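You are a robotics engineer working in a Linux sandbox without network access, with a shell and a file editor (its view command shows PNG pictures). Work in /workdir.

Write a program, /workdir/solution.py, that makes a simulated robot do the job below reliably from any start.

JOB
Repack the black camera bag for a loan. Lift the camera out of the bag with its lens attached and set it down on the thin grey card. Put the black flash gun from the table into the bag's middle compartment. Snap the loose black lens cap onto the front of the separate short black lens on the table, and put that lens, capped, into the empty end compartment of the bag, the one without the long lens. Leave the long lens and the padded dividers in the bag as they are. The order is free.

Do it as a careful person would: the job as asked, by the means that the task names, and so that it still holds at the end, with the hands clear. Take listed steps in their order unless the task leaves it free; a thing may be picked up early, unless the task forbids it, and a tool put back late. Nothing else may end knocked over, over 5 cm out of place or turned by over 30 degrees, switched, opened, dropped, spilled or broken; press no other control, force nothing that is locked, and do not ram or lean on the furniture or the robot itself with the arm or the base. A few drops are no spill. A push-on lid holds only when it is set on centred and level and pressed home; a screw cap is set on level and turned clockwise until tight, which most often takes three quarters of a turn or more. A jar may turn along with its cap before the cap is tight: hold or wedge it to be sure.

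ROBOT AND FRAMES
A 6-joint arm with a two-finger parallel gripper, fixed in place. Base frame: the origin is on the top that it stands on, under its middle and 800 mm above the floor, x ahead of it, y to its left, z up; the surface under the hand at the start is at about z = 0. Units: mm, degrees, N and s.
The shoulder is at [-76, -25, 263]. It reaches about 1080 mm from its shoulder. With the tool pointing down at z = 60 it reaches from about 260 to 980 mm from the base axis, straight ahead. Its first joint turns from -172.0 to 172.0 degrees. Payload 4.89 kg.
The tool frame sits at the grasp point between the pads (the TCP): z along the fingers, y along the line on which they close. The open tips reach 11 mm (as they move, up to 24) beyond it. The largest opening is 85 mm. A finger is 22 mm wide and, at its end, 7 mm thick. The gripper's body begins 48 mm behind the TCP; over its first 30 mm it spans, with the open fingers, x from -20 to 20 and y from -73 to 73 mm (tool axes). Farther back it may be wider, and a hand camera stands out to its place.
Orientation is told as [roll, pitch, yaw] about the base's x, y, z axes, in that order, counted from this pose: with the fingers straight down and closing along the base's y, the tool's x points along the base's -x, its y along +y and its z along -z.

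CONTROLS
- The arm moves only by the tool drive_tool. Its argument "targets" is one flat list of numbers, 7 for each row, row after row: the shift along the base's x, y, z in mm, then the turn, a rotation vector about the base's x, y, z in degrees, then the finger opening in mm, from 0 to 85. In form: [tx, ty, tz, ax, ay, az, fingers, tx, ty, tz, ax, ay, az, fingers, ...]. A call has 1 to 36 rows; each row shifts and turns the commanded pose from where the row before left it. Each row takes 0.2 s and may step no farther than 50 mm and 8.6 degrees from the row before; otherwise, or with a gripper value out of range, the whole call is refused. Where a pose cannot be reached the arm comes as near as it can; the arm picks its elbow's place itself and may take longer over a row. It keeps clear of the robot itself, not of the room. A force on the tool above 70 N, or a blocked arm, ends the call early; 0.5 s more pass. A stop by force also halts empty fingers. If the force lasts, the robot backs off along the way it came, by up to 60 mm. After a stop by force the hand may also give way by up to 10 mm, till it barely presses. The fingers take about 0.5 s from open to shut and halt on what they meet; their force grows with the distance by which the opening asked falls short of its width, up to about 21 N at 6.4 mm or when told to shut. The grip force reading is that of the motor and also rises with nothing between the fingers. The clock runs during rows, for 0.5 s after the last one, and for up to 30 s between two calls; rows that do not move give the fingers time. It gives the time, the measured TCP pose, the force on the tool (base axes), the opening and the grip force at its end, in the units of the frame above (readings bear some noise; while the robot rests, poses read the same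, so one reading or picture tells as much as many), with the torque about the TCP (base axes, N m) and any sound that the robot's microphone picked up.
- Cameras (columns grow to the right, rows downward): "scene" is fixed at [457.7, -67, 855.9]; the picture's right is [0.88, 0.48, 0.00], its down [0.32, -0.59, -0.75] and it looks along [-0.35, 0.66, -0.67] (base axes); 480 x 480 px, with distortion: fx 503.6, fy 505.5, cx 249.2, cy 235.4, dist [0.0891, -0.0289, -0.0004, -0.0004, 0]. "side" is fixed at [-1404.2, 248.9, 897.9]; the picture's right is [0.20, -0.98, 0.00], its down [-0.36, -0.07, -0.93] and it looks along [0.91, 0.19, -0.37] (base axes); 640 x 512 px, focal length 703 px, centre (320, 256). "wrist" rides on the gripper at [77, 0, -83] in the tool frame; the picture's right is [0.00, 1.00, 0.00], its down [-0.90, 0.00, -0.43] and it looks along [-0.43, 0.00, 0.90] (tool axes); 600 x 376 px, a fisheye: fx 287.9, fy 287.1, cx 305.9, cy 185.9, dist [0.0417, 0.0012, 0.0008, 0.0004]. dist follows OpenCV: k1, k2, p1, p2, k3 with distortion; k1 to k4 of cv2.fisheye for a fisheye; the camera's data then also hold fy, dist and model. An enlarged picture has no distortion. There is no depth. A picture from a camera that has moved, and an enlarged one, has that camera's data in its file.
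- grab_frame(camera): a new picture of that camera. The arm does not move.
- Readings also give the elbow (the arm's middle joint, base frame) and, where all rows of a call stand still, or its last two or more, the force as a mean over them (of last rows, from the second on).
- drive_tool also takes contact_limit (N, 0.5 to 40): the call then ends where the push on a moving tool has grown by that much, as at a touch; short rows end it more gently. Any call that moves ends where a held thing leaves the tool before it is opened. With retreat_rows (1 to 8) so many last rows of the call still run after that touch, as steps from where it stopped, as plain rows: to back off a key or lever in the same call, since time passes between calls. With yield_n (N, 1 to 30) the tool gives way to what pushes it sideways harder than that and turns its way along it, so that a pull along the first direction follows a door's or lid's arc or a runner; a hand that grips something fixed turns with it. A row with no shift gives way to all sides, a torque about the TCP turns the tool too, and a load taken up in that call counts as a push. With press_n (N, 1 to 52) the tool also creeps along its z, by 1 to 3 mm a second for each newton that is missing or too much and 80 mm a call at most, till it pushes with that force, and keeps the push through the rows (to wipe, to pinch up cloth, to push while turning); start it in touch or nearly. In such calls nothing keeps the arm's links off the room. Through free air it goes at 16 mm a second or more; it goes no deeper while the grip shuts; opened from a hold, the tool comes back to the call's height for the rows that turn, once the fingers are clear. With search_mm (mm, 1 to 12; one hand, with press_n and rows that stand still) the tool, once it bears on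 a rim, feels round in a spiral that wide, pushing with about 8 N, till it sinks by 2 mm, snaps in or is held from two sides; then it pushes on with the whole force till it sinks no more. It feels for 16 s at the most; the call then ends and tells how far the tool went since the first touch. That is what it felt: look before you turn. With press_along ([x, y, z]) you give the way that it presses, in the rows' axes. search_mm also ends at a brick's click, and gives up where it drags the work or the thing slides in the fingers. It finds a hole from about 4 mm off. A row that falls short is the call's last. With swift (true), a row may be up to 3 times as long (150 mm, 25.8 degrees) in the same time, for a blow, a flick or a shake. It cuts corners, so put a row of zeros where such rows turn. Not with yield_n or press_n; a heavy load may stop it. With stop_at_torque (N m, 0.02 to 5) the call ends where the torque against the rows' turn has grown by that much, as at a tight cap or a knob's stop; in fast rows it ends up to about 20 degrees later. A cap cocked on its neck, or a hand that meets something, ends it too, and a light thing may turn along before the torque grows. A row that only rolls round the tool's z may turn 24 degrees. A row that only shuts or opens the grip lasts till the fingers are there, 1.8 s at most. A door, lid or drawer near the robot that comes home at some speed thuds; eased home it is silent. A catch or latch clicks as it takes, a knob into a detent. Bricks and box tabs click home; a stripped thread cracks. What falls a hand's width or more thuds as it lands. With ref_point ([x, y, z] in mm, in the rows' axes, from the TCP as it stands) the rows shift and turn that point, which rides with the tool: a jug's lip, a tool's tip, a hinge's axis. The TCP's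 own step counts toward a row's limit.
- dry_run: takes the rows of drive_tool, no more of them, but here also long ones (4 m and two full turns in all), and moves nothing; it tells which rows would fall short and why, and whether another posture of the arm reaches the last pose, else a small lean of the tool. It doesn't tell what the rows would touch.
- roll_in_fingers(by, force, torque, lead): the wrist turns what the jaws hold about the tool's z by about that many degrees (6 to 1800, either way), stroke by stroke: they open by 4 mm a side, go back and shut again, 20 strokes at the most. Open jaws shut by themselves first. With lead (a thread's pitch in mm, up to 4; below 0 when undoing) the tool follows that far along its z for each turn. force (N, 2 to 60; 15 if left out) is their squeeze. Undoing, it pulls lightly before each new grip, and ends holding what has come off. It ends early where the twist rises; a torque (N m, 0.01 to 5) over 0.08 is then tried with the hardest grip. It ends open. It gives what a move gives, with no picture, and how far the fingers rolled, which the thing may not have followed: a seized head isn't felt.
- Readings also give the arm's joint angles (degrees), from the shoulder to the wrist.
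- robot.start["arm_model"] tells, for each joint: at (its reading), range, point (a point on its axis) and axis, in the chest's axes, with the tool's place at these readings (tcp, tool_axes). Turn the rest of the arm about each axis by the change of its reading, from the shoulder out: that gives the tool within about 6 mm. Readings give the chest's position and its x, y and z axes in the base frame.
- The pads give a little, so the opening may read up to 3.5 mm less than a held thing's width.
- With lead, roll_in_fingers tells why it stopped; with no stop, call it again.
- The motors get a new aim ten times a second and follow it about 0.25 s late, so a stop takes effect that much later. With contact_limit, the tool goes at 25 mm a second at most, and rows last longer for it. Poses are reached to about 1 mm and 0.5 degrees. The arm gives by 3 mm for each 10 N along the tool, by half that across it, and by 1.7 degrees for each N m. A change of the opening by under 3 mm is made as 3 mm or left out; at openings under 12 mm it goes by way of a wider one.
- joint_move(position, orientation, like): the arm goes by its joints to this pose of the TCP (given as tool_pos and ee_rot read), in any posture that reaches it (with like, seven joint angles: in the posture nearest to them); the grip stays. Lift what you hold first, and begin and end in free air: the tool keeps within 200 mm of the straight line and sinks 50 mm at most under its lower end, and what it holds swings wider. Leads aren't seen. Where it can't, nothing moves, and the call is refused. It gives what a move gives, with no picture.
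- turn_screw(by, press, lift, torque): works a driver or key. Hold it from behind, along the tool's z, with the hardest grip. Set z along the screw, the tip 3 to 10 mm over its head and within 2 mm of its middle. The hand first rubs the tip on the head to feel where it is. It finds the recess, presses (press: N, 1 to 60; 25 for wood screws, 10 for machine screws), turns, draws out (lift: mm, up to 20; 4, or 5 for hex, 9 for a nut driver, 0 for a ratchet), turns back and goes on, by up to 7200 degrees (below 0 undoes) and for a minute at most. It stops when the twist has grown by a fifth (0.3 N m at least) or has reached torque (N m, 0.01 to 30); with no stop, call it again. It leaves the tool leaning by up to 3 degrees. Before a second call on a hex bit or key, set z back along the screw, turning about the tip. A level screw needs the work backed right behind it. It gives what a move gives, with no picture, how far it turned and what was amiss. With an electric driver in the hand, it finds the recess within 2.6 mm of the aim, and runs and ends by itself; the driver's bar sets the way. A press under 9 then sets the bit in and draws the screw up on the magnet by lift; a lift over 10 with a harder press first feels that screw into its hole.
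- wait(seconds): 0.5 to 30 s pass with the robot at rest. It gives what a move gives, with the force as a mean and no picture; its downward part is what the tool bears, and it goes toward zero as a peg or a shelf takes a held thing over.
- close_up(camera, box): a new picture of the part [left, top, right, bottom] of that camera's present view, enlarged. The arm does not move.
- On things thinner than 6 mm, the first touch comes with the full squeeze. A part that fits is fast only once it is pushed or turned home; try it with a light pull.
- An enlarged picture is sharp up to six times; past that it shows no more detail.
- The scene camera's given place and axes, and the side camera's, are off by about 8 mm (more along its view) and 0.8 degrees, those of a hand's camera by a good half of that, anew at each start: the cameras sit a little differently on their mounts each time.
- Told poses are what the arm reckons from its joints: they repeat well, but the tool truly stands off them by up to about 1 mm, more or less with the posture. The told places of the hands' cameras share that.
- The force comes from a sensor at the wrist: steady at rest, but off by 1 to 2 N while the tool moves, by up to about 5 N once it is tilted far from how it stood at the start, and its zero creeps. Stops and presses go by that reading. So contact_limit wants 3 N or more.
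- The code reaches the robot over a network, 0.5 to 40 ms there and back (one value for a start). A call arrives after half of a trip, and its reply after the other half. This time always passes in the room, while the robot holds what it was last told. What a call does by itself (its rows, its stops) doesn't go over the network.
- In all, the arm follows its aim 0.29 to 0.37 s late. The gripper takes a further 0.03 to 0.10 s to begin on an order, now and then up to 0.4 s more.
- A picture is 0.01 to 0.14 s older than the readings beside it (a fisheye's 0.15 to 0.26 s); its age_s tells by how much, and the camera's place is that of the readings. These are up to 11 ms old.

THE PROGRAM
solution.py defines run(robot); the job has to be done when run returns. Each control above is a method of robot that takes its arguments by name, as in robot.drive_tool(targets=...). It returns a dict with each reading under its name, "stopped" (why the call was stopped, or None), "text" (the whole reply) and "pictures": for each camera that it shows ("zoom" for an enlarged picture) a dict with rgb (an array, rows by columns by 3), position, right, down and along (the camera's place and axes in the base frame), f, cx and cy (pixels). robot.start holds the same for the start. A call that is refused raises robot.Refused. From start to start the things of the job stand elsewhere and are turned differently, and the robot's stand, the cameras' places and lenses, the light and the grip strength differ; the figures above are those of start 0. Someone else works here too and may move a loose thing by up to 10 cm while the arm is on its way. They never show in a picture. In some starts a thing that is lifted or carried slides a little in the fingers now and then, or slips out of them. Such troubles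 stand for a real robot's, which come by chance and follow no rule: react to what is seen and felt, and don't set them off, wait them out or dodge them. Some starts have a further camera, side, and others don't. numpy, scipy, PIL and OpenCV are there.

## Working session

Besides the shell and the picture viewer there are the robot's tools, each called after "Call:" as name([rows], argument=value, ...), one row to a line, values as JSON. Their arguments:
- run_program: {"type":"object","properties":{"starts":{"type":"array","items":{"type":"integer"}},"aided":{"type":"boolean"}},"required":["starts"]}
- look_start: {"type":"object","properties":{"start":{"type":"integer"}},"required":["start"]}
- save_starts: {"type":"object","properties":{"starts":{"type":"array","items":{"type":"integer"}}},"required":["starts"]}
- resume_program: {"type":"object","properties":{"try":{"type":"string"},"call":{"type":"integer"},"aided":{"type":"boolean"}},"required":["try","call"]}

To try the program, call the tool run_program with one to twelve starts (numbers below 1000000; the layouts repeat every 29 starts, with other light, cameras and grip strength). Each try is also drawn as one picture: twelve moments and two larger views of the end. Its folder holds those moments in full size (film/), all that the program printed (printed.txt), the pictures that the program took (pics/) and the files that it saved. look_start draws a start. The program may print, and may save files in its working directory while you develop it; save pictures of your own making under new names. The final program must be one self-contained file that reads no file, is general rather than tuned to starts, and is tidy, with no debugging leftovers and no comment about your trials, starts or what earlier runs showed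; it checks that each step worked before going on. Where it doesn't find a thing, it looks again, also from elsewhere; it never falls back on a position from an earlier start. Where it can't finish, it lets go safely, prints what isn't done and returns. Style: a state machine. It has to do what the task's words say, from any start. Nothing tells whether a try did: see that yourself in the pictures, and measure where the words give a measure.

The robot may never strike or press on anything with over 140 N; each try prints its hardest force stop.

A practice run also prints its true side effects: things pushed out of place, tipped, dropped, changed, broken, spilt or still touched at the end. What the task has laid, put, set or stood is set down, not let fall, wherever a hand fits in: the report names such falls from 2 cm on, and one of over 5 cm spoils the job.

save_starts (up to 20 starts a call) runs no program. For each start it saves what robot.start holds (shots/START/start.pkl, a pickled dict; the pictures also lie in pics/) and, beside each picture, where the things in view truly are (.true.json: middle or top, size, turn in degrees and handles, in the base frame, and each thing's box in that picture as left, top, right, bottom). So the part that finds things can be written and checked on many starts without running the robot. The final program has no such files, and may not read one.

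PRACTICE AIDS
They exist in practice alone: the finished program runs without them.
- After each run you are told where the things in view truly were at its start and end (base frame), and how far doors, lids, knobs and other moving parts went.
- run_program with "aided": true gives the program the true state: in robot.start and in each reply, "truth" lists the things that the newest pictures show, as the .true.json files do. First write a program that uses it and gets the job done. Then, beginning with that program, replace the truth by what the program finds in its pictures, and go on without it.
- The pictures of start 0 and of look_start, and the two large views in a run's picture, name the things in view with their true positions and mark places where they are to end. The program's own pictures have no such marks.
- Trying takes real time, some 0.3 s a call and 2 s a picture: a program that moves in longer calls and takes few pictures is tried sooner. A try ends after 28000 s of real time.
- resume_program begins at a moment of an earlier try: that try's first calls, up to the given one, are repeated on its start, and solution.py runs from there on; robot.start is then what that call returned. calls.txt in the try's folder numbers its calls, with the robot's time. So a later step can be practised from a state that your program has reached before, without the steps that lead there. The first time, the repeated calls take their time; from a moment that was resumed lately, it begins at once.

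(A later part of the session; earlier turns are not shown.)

```bash
cd /workdir && cmp solution.py dev/good_051.py && echo same && wc -l solution.py && ls runs | tail -30 && ls runs/055_start3051 && cat runs/055_start3051/printed.txt | head -50
```

```text
same
1508 solution.py
048_start3020
049_start3020
050_start3020
051_start3030
051_start3031
051_start3032
051_start3033
051_start3034
051_start3035
051_start3036
051_start3037
051_start3038
051_start3039
051_start3040
051_start3041
052_start3035
053_start3035
054_start3035
055_start3042
055_start3043
055_start3044
055_start3045
055_start3046
055_start3047
055_start3048
055_start3049
055_start3050
055_start3051
055_start3052
055_start3053
calls.txt
film
film.png
pics
printed.txt
solution.py
Setback in STOW_LENS: the short lens slipped out of the fingers
The bag is repacked.
```

```bash
cd /workdir && sed -n 1,520p solution.py
```

```text
"""Repack a camera bag: cap onto the short lens, camera onto the grey card, lens and flash gun into the bag.

Everything is found with the wrist camera, by fitting the things' outlines against the white table and a
plan of the bag to its inside. The camera's mounting error is solved for from those same sightings.

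A pose of the hand is [x, y, z, yaw, lean]; a positive lean tips the fingers toward the wrist camera's side.
A place of a thing is [x, y, z, yaw]. Units are mm, degrees and N.
"""
import math
from collections import namedtuple
from dataclasses import dataclass, replace
from enum import Enum, auto
from functools import cached_property

import cv2
import numpy as np
from scipy import ndimage
from scipy.optimize import minimize
from scipy.spatial import ConvexHull
from scipy.spatial.transform import Rotation


class Setback(Exception):
    """A step didn't work out."""


# ---------------------------------------------------------------- geometry

def spin(angle):
    c, s = math.cos(math.radians(angle)), math.sin(math.radians(angle))
    return np.array([[c, -s, 0.0], [s, c, 0.0], [0.0, 0.0, 1.0]])


def placed(points, place):
    """Points of a thing's own frame in the base frame."""
    return np.asarray(points, float) @ spin(place[3]).T + place[:3]


def placed_pose(pose, place):
    return np.array([*placed(pose[:3], place), pose[3] + place[3], pose[4]])


def nearest_turn(angle, reference):
    return reference + (angle - reference + 180) % 360 - 180


def apart(a, b):
    return math.hypot(a[0] - b[0], a[1] - b[1])


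def over(place, z):
    return np.array([place[0], place[1], z], float)


def block(xs, ys, zs, bevel=0.0):
    corners = np.array([(x, y, z) for x in xs for y in ys for z in zs], float)
    inward = np.sign(corners.mean(0) - corners) * bevel
    return np.vstack([corners + inward * (1 - axis) for axis in np.eye(3)])


def drum(radius, bottom, top):
    angles = np.linspace(0, 2 * math.pi, 48, endpoint=False)
    return np.array([(radius * math.cos(a), radius * math.sin(a), z) for a in angles for z in (bottom, top)])


def level_grid(xs, ys, z):
    return np.stack(np.broadcast_arrays(xs[:, None], ys[None, :], z), -1)


def arch(heights):
    """The heights of a string drawn taut over these."""
    index = np.arange(len(heights))
    return np.max([np.interp(index, (i, j), heights[[i, j]], 0, 0) for i in index for j in index[i:]], axis=0)


# ---------------------------------------------------------------- the things

DARK, GREY = (0.0, 0.33), (0.3, 0.75)
SHADE = 0.5  # the share of its tone that a thing keeps in a shadow
ALL_ROUND = range(0, 360, 30)


@dataclass(frozen=True, eq=False)
class Shape:
    """A thing as it rests on the table."""
    name: str
    parts: list  # convex pieces
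    girth: tuple = ()  # range of the largest circle inside its silhouette
    middle: float = 0  # height of its axis or centre
    yaws: range = range(1)  # headings from which a fit is started
    tones: tuple = DARK  # brightness relative to the table
    slack: float = 0.8  # how true the pieces are
    pitch: float = 0  # how far it has tipped toward its y
    roll: float = 0  # and, before that, toward its x

    @cached_property
    def top(self):
        return np.vstack(self.parts)[:, 2].max()

    @cached_property
    def faces(self):
        return ConvexHull(np.vstack(self.parts)).equations

    def turned(self, points):
        """Points, counted from its middle as it stood, as they are once it has tipped."""
        return Rotation.from_euler('yx', [self.roll, -self.pitch], degrees=True).apply(points) + (0, 0, self.middle)

    def tipped(self, pitch, roll=0):
        shape = replace(self, pitch=pitch, roll=roll, yaws=ALL_ROUND)
        parts = [shape.turned(part - (0, 0, self.middle)) for part in self.parts]
        lowest = np.vstack(parts)[:, 2].min()
        return replace(shape, parts=[part - (0, 0, lowest) for part in parts], middle=self.middle - lowest)

    def distances(self, place, points):
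        """How far points are from its hull at least; negative within it."""
        return np.max((points - place[:3]) @ spin(place[3]) @ self.faces[:, :3].T + self.faces[:, 3], axis=-1)


LENS_HEIGHT, CAP_HEIGHT, CAP_WIDTH = 84, 5, 60
CAP = Shape('lens cap', [drum(30.1, 0, 4)], (20, 42))
CAP_LABEL = ((-14, 14), (-14, 14), 4)  # a level patch: x, y, height
LENS = Shape('short lens', [drum(30.8, 8, 40), drum(33.2, 31, 64), drum(30.2, 60, LENS_HEIGHT)], (22, 55), 46)
CAPPED_LENS = replace(LENS, parts=[*LENS.parts[:-1], drum(30.2, 60, LENS_HEIGHT + 4)])
LYING_LENS = replace(CAPPED_LENS, slack=1.5).tipped(90)
FLASH = Shape('flash gun', [block((-40, 20), (-19, 19), (0, 60), 3.5), block((27, 75), (-15, 15), (4, 56), 3.5),
                            block((15, 46), (-11, 11), (1, 59), 1), block((-44, -35), (-13, 13), (17, 43), 1)],
              (14, 55), 30, ALL_ROUND)
CARD = Shape('grey card', [block((-90, 90), (-65, 65), (0, 2))], (40, 80), 1, ALL_ROUND[:6], GREY)
# The camera stands on its side as it does in the bag, with its grip up and its lens along y.
CAMERA_BODY = [block((-28, 33), (-50, -1), (0, 107), 4), block((-28, 35), (-49, 17), (89, 123), 7),
               block((-39, -23), (-52, 0), (30, 71), 1), block((-47, -30), (-45, -25), (44, 56))]
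CAMERA_BARREL = [drum(*size)[:, [0, 2, 1]] + (0, 0, 50) for size in ((33, -5, 25), (35, 25, 70), (29, 70, 82))]
CAMERA = Shape('camera', CAMERA_BODY + CAMERA_BARREL, (26, 75), 50, ALL_ROUND, slack=3)
CAMERA_MIDDLE = (0, 0, 11)  # counted from the lens mount
# The ways in which a thing can come to rest once it has been lifted.
RESTING = {CAP.name: [CAP],
           LENS.name: [CAPPED_LENS, CAPPED_LENS.tipped(35), LYING_LENS],
           FLASH.name: [FLASH, FLASH.tipped(90)],
           CAMERA.name: [CAMERA.tipped(*turn) for turn in ((0, 0), (14, 0), (0, 90), (-90, 0), (10, -106), (11, -51),
                                                           (31, 180), (0, 180))]}

# The bag's frame: origin under the middle compartment, x toward the back wall, y toward the long lens.
# BAG_PLAN is its inside as seen from BAG_VIEWPOINT, dark to light, drawn at the height of the dividers'
# tops; rows run along x and columns along y.
BAG_PLAN = np.array([[' .:+#'.index(mark) for mark in row] for row in (
    '....:+::.     :++:...............:##: .:###',
    '....::..    .:+:. ............... .##...+##',
    '+::.....    ::...::::+++++++:::... :#+...##',
    '#:..... .   ...:+++#########++:.    :#: ..#',
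    ':....      .:++++:::::::::::...      +#....',
    '....  .  .:++::............: .       .++...',
    '..   .  .:::....   ..     .+:.        .#: .',
    '.. .   .::...::      ...  :#+.         :+..',
    '      ..... .##   ......  +##.        ..:: ',
    '            .##. ......  .:##.  ....  ...:.',
    '            .##:  .      .:##.        ..:.:',
    '            .##:  ...   ..:##.        ..:..',
    '             ##:    . ....:##:       ...:. ',
    '             ##+         .:##+       ..::. ',
    '.            ###.        .:##+       ..:+: ',
    '.            +##.        .:###      ...:+. ',
    '.            :##:        .:###       ..:+. ',
    '.            .##:        .:###.      .::+. ',
    '.            .##+  ..    .:+##.     ..::+. ',
    '.             ##+ ..:.   .:+##.     ..:::. ',
    '.             +##  ..     :+##.     ...::. ',
    '.             :#:         .:#+       ..::. ',
    '.              :           .:.       ...:. ',
    ':.     ....:...........::. .:.:::.......:. ',
    ':::...::::::::..::.... .::...:::::::::.... ',
    '.::+:++++++++:::::.     .:+::::++++++++::. ',
    ' ..:++++++++++++++:      :+++++########+:. ',
    '. ..:++++++++++++++      :###########+::.  ',
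    '..  .::+:+++++++#++.     .##########++:.   ',
)], np.float32)
PLAN_CELL, DIVIDER_TOP = 8, 142
BAG_VIEWPOINT = (10, -25, 470)
BAG_CORNERS = [(-150, 20, 192), (-148, 60, 195), (-125, 110, 200), (-92, 168, 140), (35, 215, 245), (120, 215, 130),
               (171, 99, 275), (171, -11, 280), (100, -110, 270), (105, -251, 150), (45, -262, 245), (-70, -245, 90),
               (-115, -180, 40), (-132, -90, 150)]
BAG = Shape('bag', [np.array([(x, y, z) for x, y, top in BAG_CORNERS for z in (0, top)])])
OVER_BAG = 340
END_COMPARTMENT = ((-15, 45), (-145, -90), 100)  # the patches that the lens and the flash gun cover
MIDDLE_COMPARTMENT = ((-45, 55), (-25, 25), 70)
CAMERA_DOT = np.array([-13, 13.5, 133])  # the orange dot on the camera's grip, as it is packed

# Poses of the hand, counted from that dot. The grip ends above the keys on the camera's back.
CAMERA_GRIP = (-25.5, -13.5, -0.5, -90, 0)
CAMERA_RAISED = (-25.5, -13.5, 55, -87, 0)  # turned so that the zoom ring stays off the divider
CAMERA_PUSH = [(23, -13.5, 2, 0, -8), (-18, -13.5, 2, 0, -8)]
# Poses of the hand in the bag's frame.
CAMERA_WAY_OUT = [(-55, -25, 350, -90, 3), (-75, -45, 368, -90, 3)]
LENS_WAY_IN = [(18, -92, 345, -66, -3), (20, -88, 300, -66, -12), (26, -90, 205, -72, -21),
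               (28, -94, 160, -77, -22), (19, -107, 122, -71, -16), (14, -111, 104, -72, -14)]
FLASH_WAY_IN = [(0, -22, 335, 4, 0), (4, -8, 260, 4, -8), (-14, -2.5, 160, 4, -10)]

# A load in the hand: the range of its width, the push that sets it down, and the room it takes in the tool frame.
Load = namedtuple('Load', 'name widths push points')
CAP_HANG = 20
HELD_CAP = Load(CAP.name, (57, 63), 4, block((-22, 0, 22), (-22, 0, 22), (15, CAP_HANG)))
HELD_LENS = Load(LENS.name, (58, 70), 5, block((-33, 0, 33), (-25, 0, 25), (-25, 62)))
HELD_FLASH = Load(FLASH.name, (26, 42), 4, block((-60, 0, 60), (-19, 19), (0, 45, 100)))
HELD_FLAT_FLASH = HELD_FLASH._replace(widths=(48, 64))
HELD_CAMERA = Load(CAMERA.name, (59, 71), 6, block((-48, 0, 46), (-40, 30, 105), (-5, 122)))
HELD_FALLEN_CAMERA = Load(CAMERA.name, (58, 74), 10, block((-110, 0, 110), (-90, 0, 90), (0, 120)))


# ---------------------------------------------------------------- the arm

FINGERS_DOWN = np.diag([-1.0, 1.0, -1.0])
BASE_AXIS, SHOULDER_HEIGHT = np.array([60.0, 0.0]), 263
WRIST_CAMERA = np.array([77.0, 0.0, -83.0])
OPEN, SHUT = 85.0, 0.0
# The hand, and the wrist camera's line of sight, as balls in the tool frame: x, y, z, radius.
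HAND_BALLS = np.array([(0, 38, 5, 18), (0, -38, 5, 18), (0, 52, -45, 24), (0, -52, -45, 24), (50, 0, -50, 10),
                       (80, 0, -97, 22), (-40, 0, -100, 20), (0, 0, -150, 45), (0, 0, -242, 55)], float)


def hand_axes(yaw, lean):
    return Rotation.from_euler('ZY', [yaw, lean], degrees=True).as_matrix() @ FINGERS_DOWN


def hand_pose(point, yaw, lean, offset=(0, 0, 0)):
    """The pose that brings a point of the tool frame (offset) to a point of the base frame."""
    return np.array([*(np.asarray(point[:3], float) - hand_axes(yaw, lean) @ offset), yaw, lean])


def raised(pose, rise):
    return pose + np.array([0, 0, rise, 0, 0])


def backed_off(pose, distance):
    return hand_pose(pose, pose[3], pose[4], (0, 0, distance))


def along_fingers(grip, near):
    """Poses to look from, to look again from and to grip at, for a hand that comes in the way it leans."""
    return raised(backed_off(grip, 110), 25), backed_off(grip, near), grip


def tip_length(opening):
    """How far the finger tips reach beyond the TCP."""
    return math.sqrt(57.5 ** 2 - (opening / 2 - 5.7) ** 2) - 33


def bearing(point):
    return math.degrees(math.atan2(point[1] - BASE_AXIS[1], point[0] - BASE_AXIS[0]))


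def line(start, poses, pace):
    """Small steps from a pose through others."""
    steps = []
    for pose in poses:
        change = pose - start
        count = math.ceil(max(np.linalg.norm(change[:3]) / pace, math.hypot(*change[3:]) / min(7, pace / 2), 0.5))
        steps += [start + change * (i + 1) / count for i in range(count)]
        start = pose
    return steps


def round_base(start, goal):
    """Poses from one to another, on an arc round the robot's base where a straight line would cut it close."""
    count = 2 + int(abs(bearing(goal) - bearing(start)) / 50)
    way = np.linspace(start, goal, count)
    polar = np.linspace(*((bearing(pose), apart(pose, BASE_AXIS)) for pose in (start, goal)), count)
    way[:, :2] = [BASE_AXIS + radius * spin(angle)[:2, 0] for angle, radius in polar]
    return way


# amiss: too far (1), too near (-1) or in reach (0); roll: the last joint's angle; balls: the forearm's end.
Posture = namedtuple('Posture', 'amiss roll balls')


def posture(pose):
    side, _, along = hand_axes(pose[3], pose[4]).T
    wrist = pose[:3] - 242 * along - (*BASE_AXIS, SHOULDER_HEIGHT)
    swing = math.atan2(wrist[1], wrist[0]) - math.asin(134 / max(math.hypot(*wrist[:2]), 134))
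    outward, across = spin(math.degrees(swing)).T[:2]
    link = np.cross(across, along)
    link /= np.linalg.norm(link)
    out, up = (wrist + 100 * link) @ outward, wrist[2] + 100 * link[2]
    span = math.hypot(out, up)
    roll = math.degrees(math.atan2(np.cross(link, side) @ along, side @ link))
    upper_arm = math.atan2(up, out) + math.acos(min(1.0, (425 ** 2 + span ** 2 - 392 ** 2) / (850 * span)))
    amiss = 1 if span > 810 else -1 if out < 160 or math.degrees(upper_arm) > 103 else 0
    balls = [(*(pose[:3] - 242 * along + 100 * link - aside * across), 45) for aside in (0, 50, 100, 145)]
    return Posture(amiss, nearest_turn(roll, math.degrees(swing) - pose[3]), np.array(balls))


def reachable(pose):
    amiss, roll, balls = posture(pose)
    return not amiss and abs(roll) < 171 and balls[:, 2].min() > 130


def into_reach(pose):
    """The pose, shifted toward or away from the base until the arm reaches it."""
    pose = np.array(pose, float)
    outward = spin(bearing(pose))[:2, 0]
    for _ in range(150):
        amiss = posture(pose).amiss
        if not amiss:
            break
        pose[:2] -= 2 * amiss * outward
    return pose


def unwound(pose):
    """The same pose with the yaw that keeps the last joint in its range."""
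    pose = np.array(pose, float)
    for _ in range(2):
        roll = posture(pose).roll
        pose[3] += roll - np.clip(nearest_turn(roll, 0), -170, 170)
    return pose


class Arm:
    """Moves the hand along straight lines and watches what it holds."""

    def __init__(self, robot):
        self.robot = robot
        self.reply = robot.start
        self.opening = OPEN
        self.load = None
        self.lost = None
        self.heard = ''
        self.resync()

    @property
    def tcp(self):
        return np.array(self.reply['tool_pos'], float)

    @property
    def tool(self):
        return Rotation.from_euler('xyz', self.reply['ee_rot'], degrees=True).as_matrix() @ FINGERS_DOWN

    @property
    def gap(self):
        return float(np.clip(self.reply['opening'], SHUT, OPEN))

    def resync(self):
        """Take the measured pose as the commanded one."""
        self.axes = self.tool
        yaw, lean, _ = Rotation.from_matrix(self.axes @ FINGERS_DOWN).as_euler('ZYX', degrees=True)
        joints = self.reply['joint angles']
        self.pose = np.array([*self.tcp, nearest_turn(yaw, joints[0] - joints[-1]), lean])

    def drive(self, poses, **options):
        """One row for each pose. False if a touch or a force ended the move."""
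        rows = []
        for pose in poses:
            axes = hand_axes(pose[3], pose[4])
            turn = Rotation.from_matrix(axes @ self.axes.T).as_rotvec(degrees=True)
            rows.append([*(pose[:3] - self.pose[:3]), *turn, self.opening])
            self.pose, self.axes = np.array(pose, float), axes
        for first in range(0, len(rows), 36):
            self.reply = self.robot.drive_tool(targets=np.ravel(rows[first:first + 36]).tolist(), **options)
            lines = self.reply['text'].split('\n')
            self.heard += ' '.join(line for line in lines if line.startswith('heard'))
            short = 'out of reach' in self.reply['text']
            if self.reply['stopped'] or short:
                self.resync()
            if self.load and not self.load.widths[0] < self.gap < self.load.widths[1]:
                self.lost, self.load = (self.load.name, self.tcp), None
                raise Setback(f'the {self.lost[0]} slipped out of the fingers')
            if short:
                raise Setback('a pose was out of reach')
            if self.reply['stopped']:
                return False
        return True

    def move(self, *poses, pace=40):
        """Through free air, bending the way where it would leave the arm's reach."""
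        steps = [into_reach(step) for step in line(self.pose, poses, pace)]
        if not self.drive(line(self.pose, steps, 45) + steps[-1:] * 2):
            raise Setback(f"a move was cut short: {self.reply['stopped']}")
        self.resync()

    def feel(self, *poses, force, pace=5):
        """Slowly, as far as the first touch. True if there was one."""
        return not self.drive(line(self.pose, poses, pace), contact_limit=force)

    def rest(self):
        self.drive([self.pose] * 2)

    def fingers(self, opening):
        self.opening, self.load = opening, None
        self.rest()

    def grip(self, load):
        self.fingers(SHUT)
        if not load.widths[0] < self.gap < load.widths[1]:
            raise Setback(f'the fingers missed the {load.name}')
        self.load = load

    def press(self, force, shift=(0, 0, 0)):
        """Press straight down, and go on pressing through a shift."""
        way = [self.pose] * 4 + line(self.pose, [self.pose + np.r_[shift, 0, 0]], 3)
        self.drive(way, press_n=force, press_along=[0, 0, -1])
        self.resync()


# ---------------------------------------------------------------- seeing

class View:
    """A picture of the wrist camera. mount is that camera's error: a shift and a turn in its own axes."""

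    def __init__(self, picture, mount, arm):
        self.picture, self.mount = picture, mount
        self.origin = np.array(picture['position'], float)
        self.axes = np.column_stack([picture[key] for key in ('right', 'down', 'along')])
        light = np.asarray(picture['rgb'], np.float32).mean(2) ** 2
        grey = np.sqrt(cv2.GaussianBlur(light, (0, 0), 0.6))
        self.tone = grey / np.percentile(grey, 90)
        self.free = np.zeros(grey.shape, np.uint8)
        self.free[3:-3, 3:-3] = 1
        half, tip = arm.gap / 2, tip_length(arm.gap)
        profile = ((half - 4, tip + 4), (half + 16, tip + 4), (half + 38, tip - 50), (76, -70), (10, -66),
                   (half - 4, tip - 45))
        screens = [np.array([(x, side * y, z) for x in (-17, 17) for y, z in profile]) for side in (-1, 1)]
        if arm.load is HELD_CAMERA:
            screens.append(arm.load.points)
        for points in screens:
            pixels = self.project(points @ arm.tool.T + arm.tcp)
            cv2.fillConvexPoly(self.free, cv2.convexHull(pixels.astype(np.int32)), 0)

    def camera(self, mount=None):
        mount = self.mount if mount is None else mount
        turn = Rotation.from_rotvec(mount[3:], degrees=True).as_matrix()
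        return self.origin + self.axes @ mount[:3], self.axes @ turn

    def local(self, points):
        origin, axes = self.camera()
        return (np.asarray(points, float) - origin) @ axes

    def at_height(self, ray, z, mount=None):
        """Where a ray, given in the camera's axes, comes to a height."""
        origin, axes = self.camera(mount)
        ray = axes @ ray
        return origin + ray * (z - origin[2]) / ray[2]

    def flat(self, points):
        """Points as a camera without distortion would show them."""
        q = self.local(points)
        return (300 * q[:, :2] / np.maximum(q[:, 2:], 1)).astype(np.float32)

    def project(self, points):
        picture, q = self.picture, self.local(points)
        if picture.get('model') == 'fisheye':
            radius = np.hypot(q[..., 0], q[..., 1]) + 1e-9
            angle = np.arctan2(radius, q[..., 2])
            scale = angle * np.polyval([*picture['dist'][3::-1], 1], angle ** 2) / radius
        else:
            scale = 1 / np.maximum(q[..., 2], 1)
        focal = picture['f'], picture.get('fy', picture['f'])
        return q[..., :2] * scale[..., None] * focal + (picture['cx'], picture['cy'])

    def sample(self, pixels):
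        """The brightness at these pixels, and whether the hand leaves them free."""
        maps = pixels[..., 0].astype(np.float32), pixels[..., 1].astype(np.float32)
        return cv2.remap(self.tone, *maps, cv2.INTER_LINEAR), cv2.remap(self.free, *maps, cv2.INTER_NEAREST) > 0

    def plan(self, z, half, cell, yaw=0):
        """The picture laid onto a level grid under the camera."""
        steps = np.arange(-half, half + cell / 2, cell)
        grid = placed(level_grid(steps, steps, z), np.array([*self.origin[:2], 0, yaw]))
        return (grid, *self.sample(self.project(grid)))


def outline(view, shape, place):
    """Points of the shape that lie on its silhouette, with their pixels and outward normals."""
    hulls = []
    for part in shape.parts:
        flat = view.flat(placed(part, place))
        order = cv2.convexHull(flat, returnPoints=False)[:, 0]
        hulls.append((part[order], flat[order]))
    points, ahead = [], []
    for corners, hull in hulls:
        ring = np.vstack([corners, corners[:1]])
        run = np.r_[0, np.cumsum(np.linalg.norm(np.diff(ring, axis=0), axis=1))]
        at = np.arange(1.0, run[-1] - 1, 3.0)
        here, there = (np.column_stack([np.interp(s, run, axis) for axis in ring.T]) for s in (at, at + 0.3))
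        bare = [all(other is hull or cv2.pointPolygonTest(other, spot, False) < 0 for _, other in hulls)
                for spot in view.flat(placed(here, place)).tolist()]
        points.append(here[bare])
        ahead.append(there[bare])
    points = np.vstack(points)
    pixels = view.project(placed(points, place))
    along = view.project(placed(np.vstack(ahead), place)) - pixels
    return points, pixels, along[:, ::-1] * (1, -1) / (np.linalg.norm(along, axis=1, keepdims=True) + 1e-9)


def find_edges(view, shape, place, span):
    """Steps from the thing's tone to a lighter one, within span pixels of its expected silhouette.

    Returns the shape's points that have one, the steps' pixels and normals, the share of the silhouette
    that is in view, and the share of that which lies right on a step. Where the thing borders on
    something dark, its silhouette counts as hidden.
    """
    points, pixels, normals = outline(view, shape, place)
    steps = np.arange(-span - 3, span + 3.25, 0.5)
    tone, free = view.sample(pixels[:, None] + steps[:, None] * normals[:, None])
    inner, outer = np.minimum(tone[:, :-12], tone[:, 2:-10]), np.minimum(tone[:, 10:-2], tone[:, 12:])
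    likely = (inner > SHADE * shape.tones[0]) & (inner < shape.tones[1] + 0.1) & (outer > np.maximum(0.3, 1.2 * inner))
    rise = (tone[:, 8:-4] - tone[:, 4:-8]) * (likely & free[:, :-12] & free[:, 12:])
    best = np.argmax(rise * (1 - 0.3 * np.abs(steps[6:-6]) / span), axis=1)
    rows, near = np.arange(len(points))[:, None], best[:, None] + np.arange(2, 11)
    slope = np.maximum(tone[rows, near + 1] ** 2 - tone[rows, near - 1] ** 2, 0) ** 2
    offset = (slope * steps[near]).sum(1) / (slope.sum(1) + 1e-9)
    found = rise.max(1) > 0.06
    visible = free[:, span * 2:-span * 2].all(1) & (found | (tone[:, -1] > max(0.3, 1.5 * shape.tones[0])))
    slack = max(1.3, shape.slack * view.picture['f'] / np.linalg.norm(view.local(place[:3])))
    support = np.sum(found & visible & (np.abs(offset) < slack)) / max(visible.sum(), 1)
    return points[found], (pixels + offset[:, None] * normals)[found], normals[found], visible.mean(), support


def is_chrome_first(view, place):
    """Whether a lying lens is seen from the side and has its lighter end, the mount, toward the y of a place."""
    sight = (over(place, 45) - view.origin) @ spin(place[3])
    ends = placed([[(x, side * y, 45) for x in (-15, 0, 15) for y in range(16, 38)] for side in (1, -1)], place)
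    ahead, behind = view.sample(view.project(ends))[0].mean(1)
```

```bash
cd /workdir && sed -n 520,1010p solution.py
```

```text
    ahead, behind = view.sample(view.project(ends))[0].mean(1)
    return ahead > behind and abs(sight[1]) < 0.6 * np.linalg.norm(sight)


Fit = namedtuple('Fit', 'shape place visible support')


def fit(view, shape, place):
    """Slide, raise and turn the shape until its silhouette lies on the picture's edges."""
    place = np.array(place, float)
    level, leeway = place[2], 12 + 0.02 * np.linalg.norm(view.local(place[:3]))
    nudges = np.eye(4 if len(shape.yaws) > 1 else 3, 4)
    for span, stiffness in ((10, 100), (10, 100), (6, 0.02), (4, 0.02), (3, 0.02), (3, 0.02)):
        points, pixels, normals, visible, _ = find_edges(view, shape, place, span)
        if len(points) < 10 or abs(place[2] - level) > leeway:
            return Fit(shape, place, visible, 0.0)
        error, *nudged = (((view.project(placed(points, place + nudge)) - pixels) * normals).sum(1)
                          for nudge in (0, *nudges))
        slopes = (np.array(nudged) - error).T
        spring = stiffness * nudges[:, 2]
        change = np.zeros(len(nudges))
        for _ in range(4):
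            weighted = slopes.T / (1 + ((error + slopes @ change) / (0.3 * span)) ** 2)
            change = -np.linalg.solve(weighted @ slopes + np.diag(spring + 0.02),
                                      weighted @ error + spring * (place[2] - level))
        place += change @ nudges
    if shape is LYING_LENS and is_chrome_first(view, place):
        return Fit(shape, place, visible, 0.0)
    return Fit(shape, place, *find_edges(view, shape, place, 3)[3:])


def fit_capped_lens(view, place):
    """The best fit of the lens with the cap lying on it, and how far the cap juts out along the fit's yaw."""
    fits = [(fit(view, CAPPED_LENS, place), 0)]
    for overhang in (3, 6, 9, 12, 15, 18, 22) if fits[0][0].support < 0.8 else ():
        shape = replace(LENS, parts=[*LENS.parts, CAP.parts[0] + (overhang, 0, LENS_HEIGHT)], yaws=range(0, 360, 45))
        fits += [(fit(view, shape, (*place[:3], yaw)), overhang) for yaw in shape.yaws]
    return max(fits, key=lambda pair: pair[0].support)


def blobs(view, shape):
    """Middles of the patches on the white table that have about the shape's tone and size."""
    cell = 4
    grid, tone, free = view.plan(shape.top / 2, 800, cell)
    labels, count = ndimage.label(ndimage.binary_opening(free & (tone > 0.7), iterations=2))
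    if not count:
        return []
    sizes = np.bincount(labels.ravel())[1:]
    white = np.isin(labels, 1 + np.flatnonzero(sizes > 0.15 * sizes.max())).astype(np.uint8)
    table = cv2.fillConvexPoly(np.zeros_like(white), cv2.convexHull(cv2.findNonZero(white)), 1) > 0
    patches = table & free & (tone > shape.tones[0]) & (tone < shape.tones[1])
    depth = cell * ndimage.distance_transform_edt(ndimage.binary_closing(patches, iterations=2))
    smooth = ndimage.gaussian_filter(depth, 1.5)
    peaks = (smooth == ndimage.maximum_filter(smooth, 9)) & (depth > shape.girth[0]) & (depth < shape.girth[1])
    return [point for point in grid[peaks] if 250 < apart(point, BASE_AXIS) < 1120]


def has_tone(view, shape, place):
    """Whether the inside of the silhouette is mostly no lighter than the thing."""
    _, pixels, _ = outline(view, shape, place)
    middle = pixels.mean(0)
    tone, free = view.sample(middle + (pixels - middle) * np.array([0.3, 0.55, 0.8])[:, None, None])
    return free.any() and np.mean(tone[free] < shape.tones[1] + 0.07) > 0.65


def likeness(found):
    """A shape that fits only when sunk or lifted is less likely to be the right one."""
    return found.visible * found.support - abs(found.place[2]) / 100


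def detect(view, shapes, spots):
    """The best fit of one of a thing's shapes at one of these spots, or None."""
    fits = [fit(view, shape, (x, y, 0, yaw)) for x, y, _ in spots for shape in shapes for yaw in shape.yaws]
    good = [f for f in fits if f.visible * f.support > 0.66 and has_tone(view, f.shape, f.place)]
    return max(good, key=likeness, default=None)


def match_bag(view):
    """The bag's place at which its plan is most like the picture, and a score for that (up to 1)."""
    best = -1.0, None
    for yaw in range(0, 360, 6):
        grid, tone, free = view.plan(DIVIDER_TOP, 520, PLAN_CELL, yaw)
        tone = np.where(free, np.minimum(tone, 1), 0.3).astype(np.float32)
        scores = cv2.matchTemplate(tone, BAG_PLAN, cv2.TM_CCOEFF_NORMED)
        i, j = np.unravel_index(np.argmax(scores), scores.shape)
        if scores[i, j] > best[0]:
            best = scores[i, j], np.r_[grid[i + BAG_PLAN.shape[0] // 2, j + BAG_PLAN.shape[1] // 2, :2], yaw]
    xs, ys = ((np.arange(3 * n) - (3 * n - 1) / 2) * PLAN_CELL / 3 for n in BAG_PLAN.shape)
    cells = level_grid(xs, ys, DIVIDER_TOP)

    def unlikeness(guess):
        tone, free = (cv2.resize(layer.astype(np.float32), BAG_PLAN.shape[::-1], interpolation=cv2.INTER_AREA)
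                      for layer in view.sample(view.project(placed(cells, np.insert(guess, 2, 0)))))
        seen = free > 0.99
        return -np.corrcoef(tone[seen], BAG_PLAN[seen])[0, 1] if seen.mean() > 0.4 else 0.0

    simplex = best[1] + np.vstack([np.zeros(3), 3 * np.eye(3)])
    result = minimize(unlikeness, best[1], method='Nelder-Mead',
                      options={'initial_simplex': simplex, 'xatol': 0.1, 'fatol': 1e-3})
    return np.insert(result.x, 2, 0), -result.fun


def camera_in_bag(view, bag):
    """The place of the camera's orange dot in the bag's frame, with the yaw of the seams beside it, or None."""
    grid = level_grid(np.arange(-75, 50, 0.4), np.arange(-50, 42, 0.4), CAMERA_DOT[2])
    pixels = view.project(placed(grid, bag)).astype(np.float32)
    rgb = cv2.GaussianBlur(cv2.remap(np.float32(view.picture['rgb']), pixels, None, cv2.INTER_LINEAR), (0, 0), 1)
    warmth = (rgb[..., 0] - rgb[..., 2]) / (rgb.sum(2) + 60)
    warmth -= np.median(warmth)
    if warmth.max() < 0.15:
        return None
    labels, _ = ndimage.label(warmth > max(0.12, 0.6 * warmth.max()))
    dot = grid[labels == labels.flat[np.argmax(warmth)]].mean(0)
    along_x, along_y = np.gradient(rgb.mean(2))
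    slopes = (along_x + 1j * along_y)[np.linalg.norm(grid - dot - CAMERA_GRIP[:3], axis=2) < 22]
    return np.r_[dot, np.angle(np.sum(slopes ** 4 / (np.abs(slopes) ** 2 + 1e-6)), deg=True) / 4]


def shows_detail(view, place, patch):
    """Whether a level patch in a thing's frame shows edges or lettering rather than a plain surface."""
    xs, ys, z = patch
    tone, _ = view.sample(view.project(placed(level_grid(np.arange(*xs, 0.5), np.arange(*ys, 0.5), z), place)))
    detail = cv2.GaussianBlur(tone, (0, 0), 1.5) - cv2.GaussianBlur(tone, (0, 0), 5)
    return np.percentile(np.abs(detail), 97) > 0.14 * np.median(tone)


class Eyes:
    """Keeps track of the things on the table and of the wrist camera's mounting error."""

    def __init__(self, robot, arm):
        self.robot, self.arm = robot, arm
        self.mount = np.zeros(6)
        self.sought = {shape.name: [shape] for shape in (LENS, CAP, CARD, FLASH)}
        self.bag = None
        self.shapes = {}
        self.places = {}
        self.last_known = {}
        self.first_seen = {}
        self.sightings = {}
        self.pairs = []
        self.last = None

    def enlarge(self, view, point, half):
        height, width = view.tone.shape
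        u, v = np.clip(view.project(point), half, (width - half, height - half)).astype(int).tolist()
        reply = self.robot.close_up(camera='wrist', box=[u - half, v - half, u + half, v + half])
        return View(reply['pictures']['zoom'], self.mount, self.arm)

    def shoot(self):
        self.last = View(self.robot.grab_frame(camera='wrist')['pictures']['wrist'], self.mount, self.arm)
        return self.last

    def look(self, *wanted):
        """Take a picture and note the things in it. A wanted one is forgotten if it isn't seen."""
        view = self.shoot()
        for name, shapes in self.sought.items():
            if self.arm.load and self.arm.load.name == name:
                continue
            found = self.follow(view, name, name in wanted)
            if not found or (len(shapes) > 1 and name in wanted and found.support < 0.85):
                spots = blobs(view, shapes[0])
                if name in self.last_known and name not in self.places:
                    spots.append(over(self.last_known[name], 1))
                anew = detect(view, shapes, [spot for spot in spots if self.is_vacant(spot, name)])
                found = max(filter(None, (found, anew)), key=likeness, default=None)
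            if found:
                self.note(view, found)
            elif name in wanted:
                self.places.pop(name, None)
        return view

    def look_again(self, name):
        """The place of a thing in a new picture, or None if it is no longer about where it was."""
        found = self.follow(self.shoot(), name, True)
        del self.places[name]
        if found:
            self.note(self.last, found)
        return self.places.get(name)

    def follow(self, view, name, wanted):
        """The fit of a thing at its known place if that is good enough, else None. Less will do if it is wanted."""
        if name not in self.places:
            return None
        visible, support = (0.15, 0.6 if len(self.sought[name]) == 1 else 0.45) if wanted else (0.8, 0.75)
        found = fit(view, self.shapes[name], self.places[name])
        good = found.visible > visible and found.support > support and has_tone(view, found.shape, found.place)
        return found if good else None

    def is_vacant(self, spot, name):
        """Whether neither the bag nor a thing other than the named one stands at a spot."""
        return (self.bag is None or BAG.distances(self.bag, spot) > -10) and all(
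            apart(spot, place) > 35 for other, place in self.places.items() if other not in (name, CAP.name, CARD.name))

    def note(self, view, found):
        name, height = found.shape.name, 0.7 * found.shape.top
        ray = view.local(found.place[:3] + (0, 0, height))
        if found.support > 0.8 and found.visible > 0.3 and len(self.sought[name]) == 1:
            earlier = self.sightings.setdefault(name, [])
            self.pairs += [(other, (view, ray), height) for other in earlier[-4:]]
            earlier.append((view, ray))
            self.calibrate()
        self.expect(found.shape, np.array([*view.at_height(ray, height)[:2], 0, found.place[3]]))

    def expect(self, shape, place):
        self.shapes[shape.name] = shape
        self.places[shape.name] = self.last_known[shape.name] = place
        self.first_seen.setdefault(shape.name, place)

    def forget(self, name):
        self.places.pop(name, None)
        self.sightings.pop(name, None)

    def calibrate(self):
        """Find the mounting error at which sightings of one thing agree; a thing that was moved is an outlier."""
        def gaps(mount):
            return np.array([(a.at_height(ray_a, z, mount) - b.at_height(ray_b, z, mount))[:2]
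                             / (0.1 + 0.001 * (np.linalg.norm(ray_a) + np.linalg.norm(ray_b)))
                             for (a, ray_a), (b, ray_b), z in self.pairs]).reshape(-1, 2)

        start = gaps(np.zeros(6))
        slopes = np.stack([gaps(nudge) - start for nudge in np.eye(6)], -1)
        prior = np.diag(1 / np.array([5, 5, 6, 0.4, 0.4, 0.4]) ** 2)
        mount = np.zeros(6)
        for scale in (20, 10, 5, 3, 2, 2):
            weights = 1 / (1 + np.sum((start + slopes @ mount) ** 2, 1) / scale ** 2) ** 2
            weighted = slopes * weights[:, None, None]
            mount = -np.linalg.solve(np.einsum('nki,nkj->ij', weighted, slopes) + prior,
                                     np.einsum('nki,nk->i', weighted, start))
        self.mount[:] = mount


# ---------------------------------------------------------------- the job

class State(Enum):
    NEXT_PART = auto()
    SURVEY = auto()
    FIND_CAP = auto()
    PICK_CAP = auto()
    FLIP_CAP = auto()
    SEAT_CAP = auto()
    CHECK_CAP = auto()
    CENTRE_CAP = auto()
    PRESS_CAP = auto()
    FIND_LENS = auto()
    STAND_LENS = auto()
    ROLL_LENS = auto()
    PICK_LENS = auto()
    STOW_LENS = auto()
    FIND_CAMERA = auto()
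    RIGHT_CAMERA = auto()
    LIFT_CAMERA = auto()
    PICK_CAMERA = auto()
    SET_CAMERA = auto()
    CHECK_CAMERA = auto()
    FIND_FLASH = auto()
    TURN_FLASH = auto()
    PICK_FLASH = auto()
    STOW_FLASH = auto()
    FINISH = auto()


# A part of the job: its first state, and the parts that have to be done before it.
Part = namedtuple('Part', 'words first needs')
FINDING = Part('finding the bag', State.SURVEY, ())
CAPPING = Part('snapping the cap onto the short lens', State.FIND_CAP, (FINDING,))
UNPACKING = Part('setting the camera on the grey card', State.FIND_CAMERA, (FINDING,))
PARTS = [FINDING, CAPPING,
         Part('putting the capped lens into the end compartment', State.FIND_LENS, (CAPPING,)),
         UNPACKING,
         Part('putting the flash gun into the middle compartment', State.FIND_FLASH, (UNPACKING,))]
TRIES = 20

# Options for working at a thing; the last entry of each is its own cost.
ANY_YAW = [(yaw, 0) for yaw in range(-330, 331, 15)]
EITHER_WAY = [(yaw, lean, abs(lean)) for yaw in (0, 180) for lean in (0, -20, 20, 40)]
FLASH_LEANS = [(33, 0), (28, 30), (23, 60)]
ROLLING_LEANS = [(0, 30, 0), (0, 45, 10), (0, 60, 25), (180, -30, 5)]


class Job:
    def __init__(self, robot):
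        self.robot = robot
        self.arm = Arm(robot)
        self.eyes = Eyes(robot, self.arm)
        self.part = None
        self.done = set()
        self.setbacks = dict.fromkeys(PARTS, 0)
        self.way_up = []  # how the hand gets clear from where it is
        self.way_back = []  # how it takes its load back
        self.cap_top = None
        self.overhang = 0
        self.camera_dot = None
        self.camera_righted = False
        self.camera_hold = None  # the camera's shape, the hand's turn from it and lean, its foot in the tool frame

    @property
    def bag(self):
        return self.eyes.bag

    @property
    def capped(self):
        """The cap snaps as it catches, and pops as it comes loose."""
        return self.arm.heard.rfind('snap') > self.arm.heard.rfind('pop')

    # -- getting about

    def in_bag(self, *poses):
        """Poses of the bag's frame in the base frame."""
        return [unwound(placed_pose(pose, self.bag)) for pose in poses]

    def others(self, name):
        return [other for other in self.eyes.places if other not in (name, CARD.name)]

    def room(self, pose, names=()):
        """How far the hand and its load stay from the bag and from the named things at a pose."""
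        balls = HAND_BALLS
        if self.arm.load:
            balls = np.vstack([balls, np.pad(self.arm.load.points, ((0, 0), (0, 1)))])
        balls = np.column_stack([balls[:, :3] @ hand_axes(pose[3], pose[4]).T + pose[:3], balls[:, 3]])
        balls = np.vstack([balls, posture(pose).balls])
        things = [(BAG, self.bag), *((self.eyes.shapes[name], self.eyes.places[name]) for name in names)]
        return min(np.min(shape.distances(place, balls[:, :3]) - balls[:, 3]) for shape, place in things)

    def rising(self):
        """What is left of the way up that the present step has laid out."""
        above = [pose for pose in self.way_up if pose[2] > self.arm.pose[2] + 3]
        self.way_up = []
        return above

    def withdraw(self):
        above = self.rising()
        if above:
            self.arm.move(*above, pace=20)

    def travel(self, goal):
        """Up, across and down, no higher than the things on the way call for."""
        load = self.arm.load
        above = self.rising()
        start = above[-1] if above else self.arm.pose
        way = np.array([start, *line(start, round_base(start, goal)[1:], 24)])
        ceiling = max(OVER_BAG, start[2], goal[2])
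        tallest = max([LENS_HEIGHT, *(self.eyes.shapes[name].top for name in self.eyes.places)])
        way[:, 2] = tallest + 35 + (load.points[:, 2].max() if load else 24)
        if self.bag is None:
            way[:, 2] = ceiling
        elif apart(start, goal) > 40 or abs(start[3] - goal[3]) > 10:
            margin = min([30, *(room - 3 for room in map(self.room, (start, goal)) if room > 12)])
            for pose in way:
                while pose[2] < ceiling and self.room(pose) < margin:
                    pose[2] = min(ceiling, pose[2] + 10)
        way[[0, -1], 2] = np.maximum(way[[0, -1], 2], (start[2], goal[2]))
        way[:, 2] = arch(way[:, 2])
        bends = np.abs(np.diff(way, 2, axis=0)).max(1) > 1e-6
        self.arm.move(*above, *way[np.r_[way[0, 2] > start[2], bends, way[-1, 2] > goal[2]]], goal)

    def look_down(self, point, turn, lean=10):
        """Bring the wrist camera to a point, with the hand turned so far from the arm's heading."""
        self.travel(into_reach(hand_pose(point, bearing(point) + turn, lean, WRIST_CAMERA)))

    def look_over(self, place, *wanted):
        """A picture from well above a place, with the hand turned as it is."""
        self.travel(into_reach(unwound(hand_pose(over(place, 450), self.arm.pose[3], 15, WRIST_CAMERA))))
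        self.eyes.look(*wanted)

    # -- finding things

    def sweep(self, heading):
        """Pictures from high over the table, first at this bearing and then farther and farther from it."""
        for offset, radius, turn in ((0, 660, -90), (-25, 660, -90), (25, 660, -90), (0, 520, 90), (-12, 800, -150),
                                     (-55, 640, -90), (55, 640, -90), (-90, 640, -90), (90, 640, -90)):
            angle = np.clip(heading + offset, -130, 130)
            self.look_down((*(BASE_AXIS + radius * spin(angle)[:2, 0]), 600), turn)
            yield self.eyes.look()

    def glance(self, name):
        """Look for a thing where it last was, unless its place is known. True if it is on the table."""
        if name not in self.eyes.places and name in self.eyes.last_known:
            self.look_over(self.eyes.last_known[name])
        return name in self.eyes.places

    def search(self, name):
        """Look for a thing from high up and from several sides. True once it is seen."""
        if name in self.eyes.places or any(name in self.eyes.places for _ in self.sweep(bearing(self.bag) + 8)):
            return True
        self.setbacks[self.part] += TRIES // 2
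        return False

    def locate(self, name):
        """The shape in which a thing rests on the table, and its place."""
        if name not in self.eyes.places and self.arm.load:
            raise Setback(f'the {name} has to be looked for with an empty hand')
        if not (self.glance(name) or self.search(name)):
            raise Setback(f'the {name} is nowhere to be seen')
        return self.eyes.shapes[name], self.eyes.places[name]

    def best(self, name, place, stations, options, least_room=-15):
        """Of the options for working at a thing, the one with the most room and the least turning, or None.

        stations(place, option) gives the poses to look from and to work at.
        """
        merits = {}
        for option in options:
            poses = stations(place, option)
            if all(map(reachable, poses)):
                room = min(self.room(pose, self.others(name)) for pose in poses)
                if room > least_room:
                    merits[option] = min(room, 35) - 0.03 * abs(poses[0][3] - self.arm.pose[3]) - option[-1]
        return max(merits, key=merits.get, default=None)

    def choose(self, name, *terms, **demands):
        option = self.best(name, *terms, **demands)
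        if option is None:
            raise Setback(f'the hand has no room to work at the {name}')
        return option

    def approach(self, name, stations, options, **demands):
        """Go to look at a thing from close by. Returns the option that was chosen."""
        pitch = self.locate(name)[0].pitch
        for _ in range(4):
            shape, guess = self.locate(name)
            if shape.pitch != pitch:
                break
            option = self.choose(name, guess, stations, options, **demands)
            self.travel(stations(guess, option)[0])
            self.eyes.look(name)
            place = self.eyes.places.get(name)
            if (place is not None and self.eyes.shapes[name] is shape and apart(place, guess) < 12
                    and abs(nearest_turn(place[3] - guess[3], 0)) < 10):
                return option
        raise Setback(f'the {name} was not as it had been seen')

    def confirm(self, name):
        """A last look at a thing that the hand is about to touch."""
        before = self.eyes.places[name]
        place = self.eyes.look_again(name)
        if place is None or apart(place, before) > 5 + 1.5 * self.eyes.shapes[name].slack:
            raise Setback(f'the {name} is no longer under the hand')
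        return place

    def measure_bag(self, lead):
        """Look into the bag from its viewpoint. Returns that view, or None if no bag is there."""
        for _ in range(4):
            point = placed(BAG_VIEWPOINT, lead)
            self.look_down(point, -145, 25)
            view = self.eyes.look()
            lead, score = match_bag(view)
            if score < 0.55:
                return None
            if apart(placed(BAG_VIEWPOINT, lead), point) < 8:
                self.eyes.bag = lead
                return view if score > 0.7 else None
        return None

    def find_bag(self, heading):
        view = None if self.bag is None else self.measure_bag(self.bag)
        if view is not None:
            return view
        for high in self.sweep(heading):
            lead, score = match_bag(high)
            view = self.measure_bag(lead) if score > 0.52 else None
            if view is not None:
                return view
        raise Setback('the bag is nowhere to be seen')

    def look_into_bag(self):
        return self.find_bag(bearing(self.bag))

    def is_stowed(self, name, compartment):
        """True if a thing left the hand over the bag, isn't seen outside it, and its compartment is now filled."""
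        view = self.look_into_bag()
        left = self.eyes.last_known.get(name)
        if name in self.eyes.places or left is None or BAG.distances(self.bag, over(left, 1)) > 30:
            return False
        middle = placed((*np.mean(compartment[:2], axis=1), compartment[2]), self.bag)
        return shows_detail(self.eyes.enlarge(view, middle, 100), self.bag, compartment)

    # -- handling things

    def take(self, load, grip, way_up):
        """Lower the open fingers round a thing, grip it and lift it a little."""
        self.way_up = way_up
        if self.arm.feel(grip, force=5) and self.arm.tcp[2] > grip[2] + 5:
            raise Setback(f'the fingers met something beside the {load.name}')
        self.arm.grip(load)
        self.eyes.forget(load.name)
        self.eyes.sought[load.name] = RESTING[load.name]
        self.way_back = [*way_up[::-1], raised(grip, -10)]
        self.arm.move(raised(grip, 30), pace=10)

    def fetch(self, load, opening, stations, options, **demands):
        """Pick a thing up from the table. Returns the option that was chosen.
```

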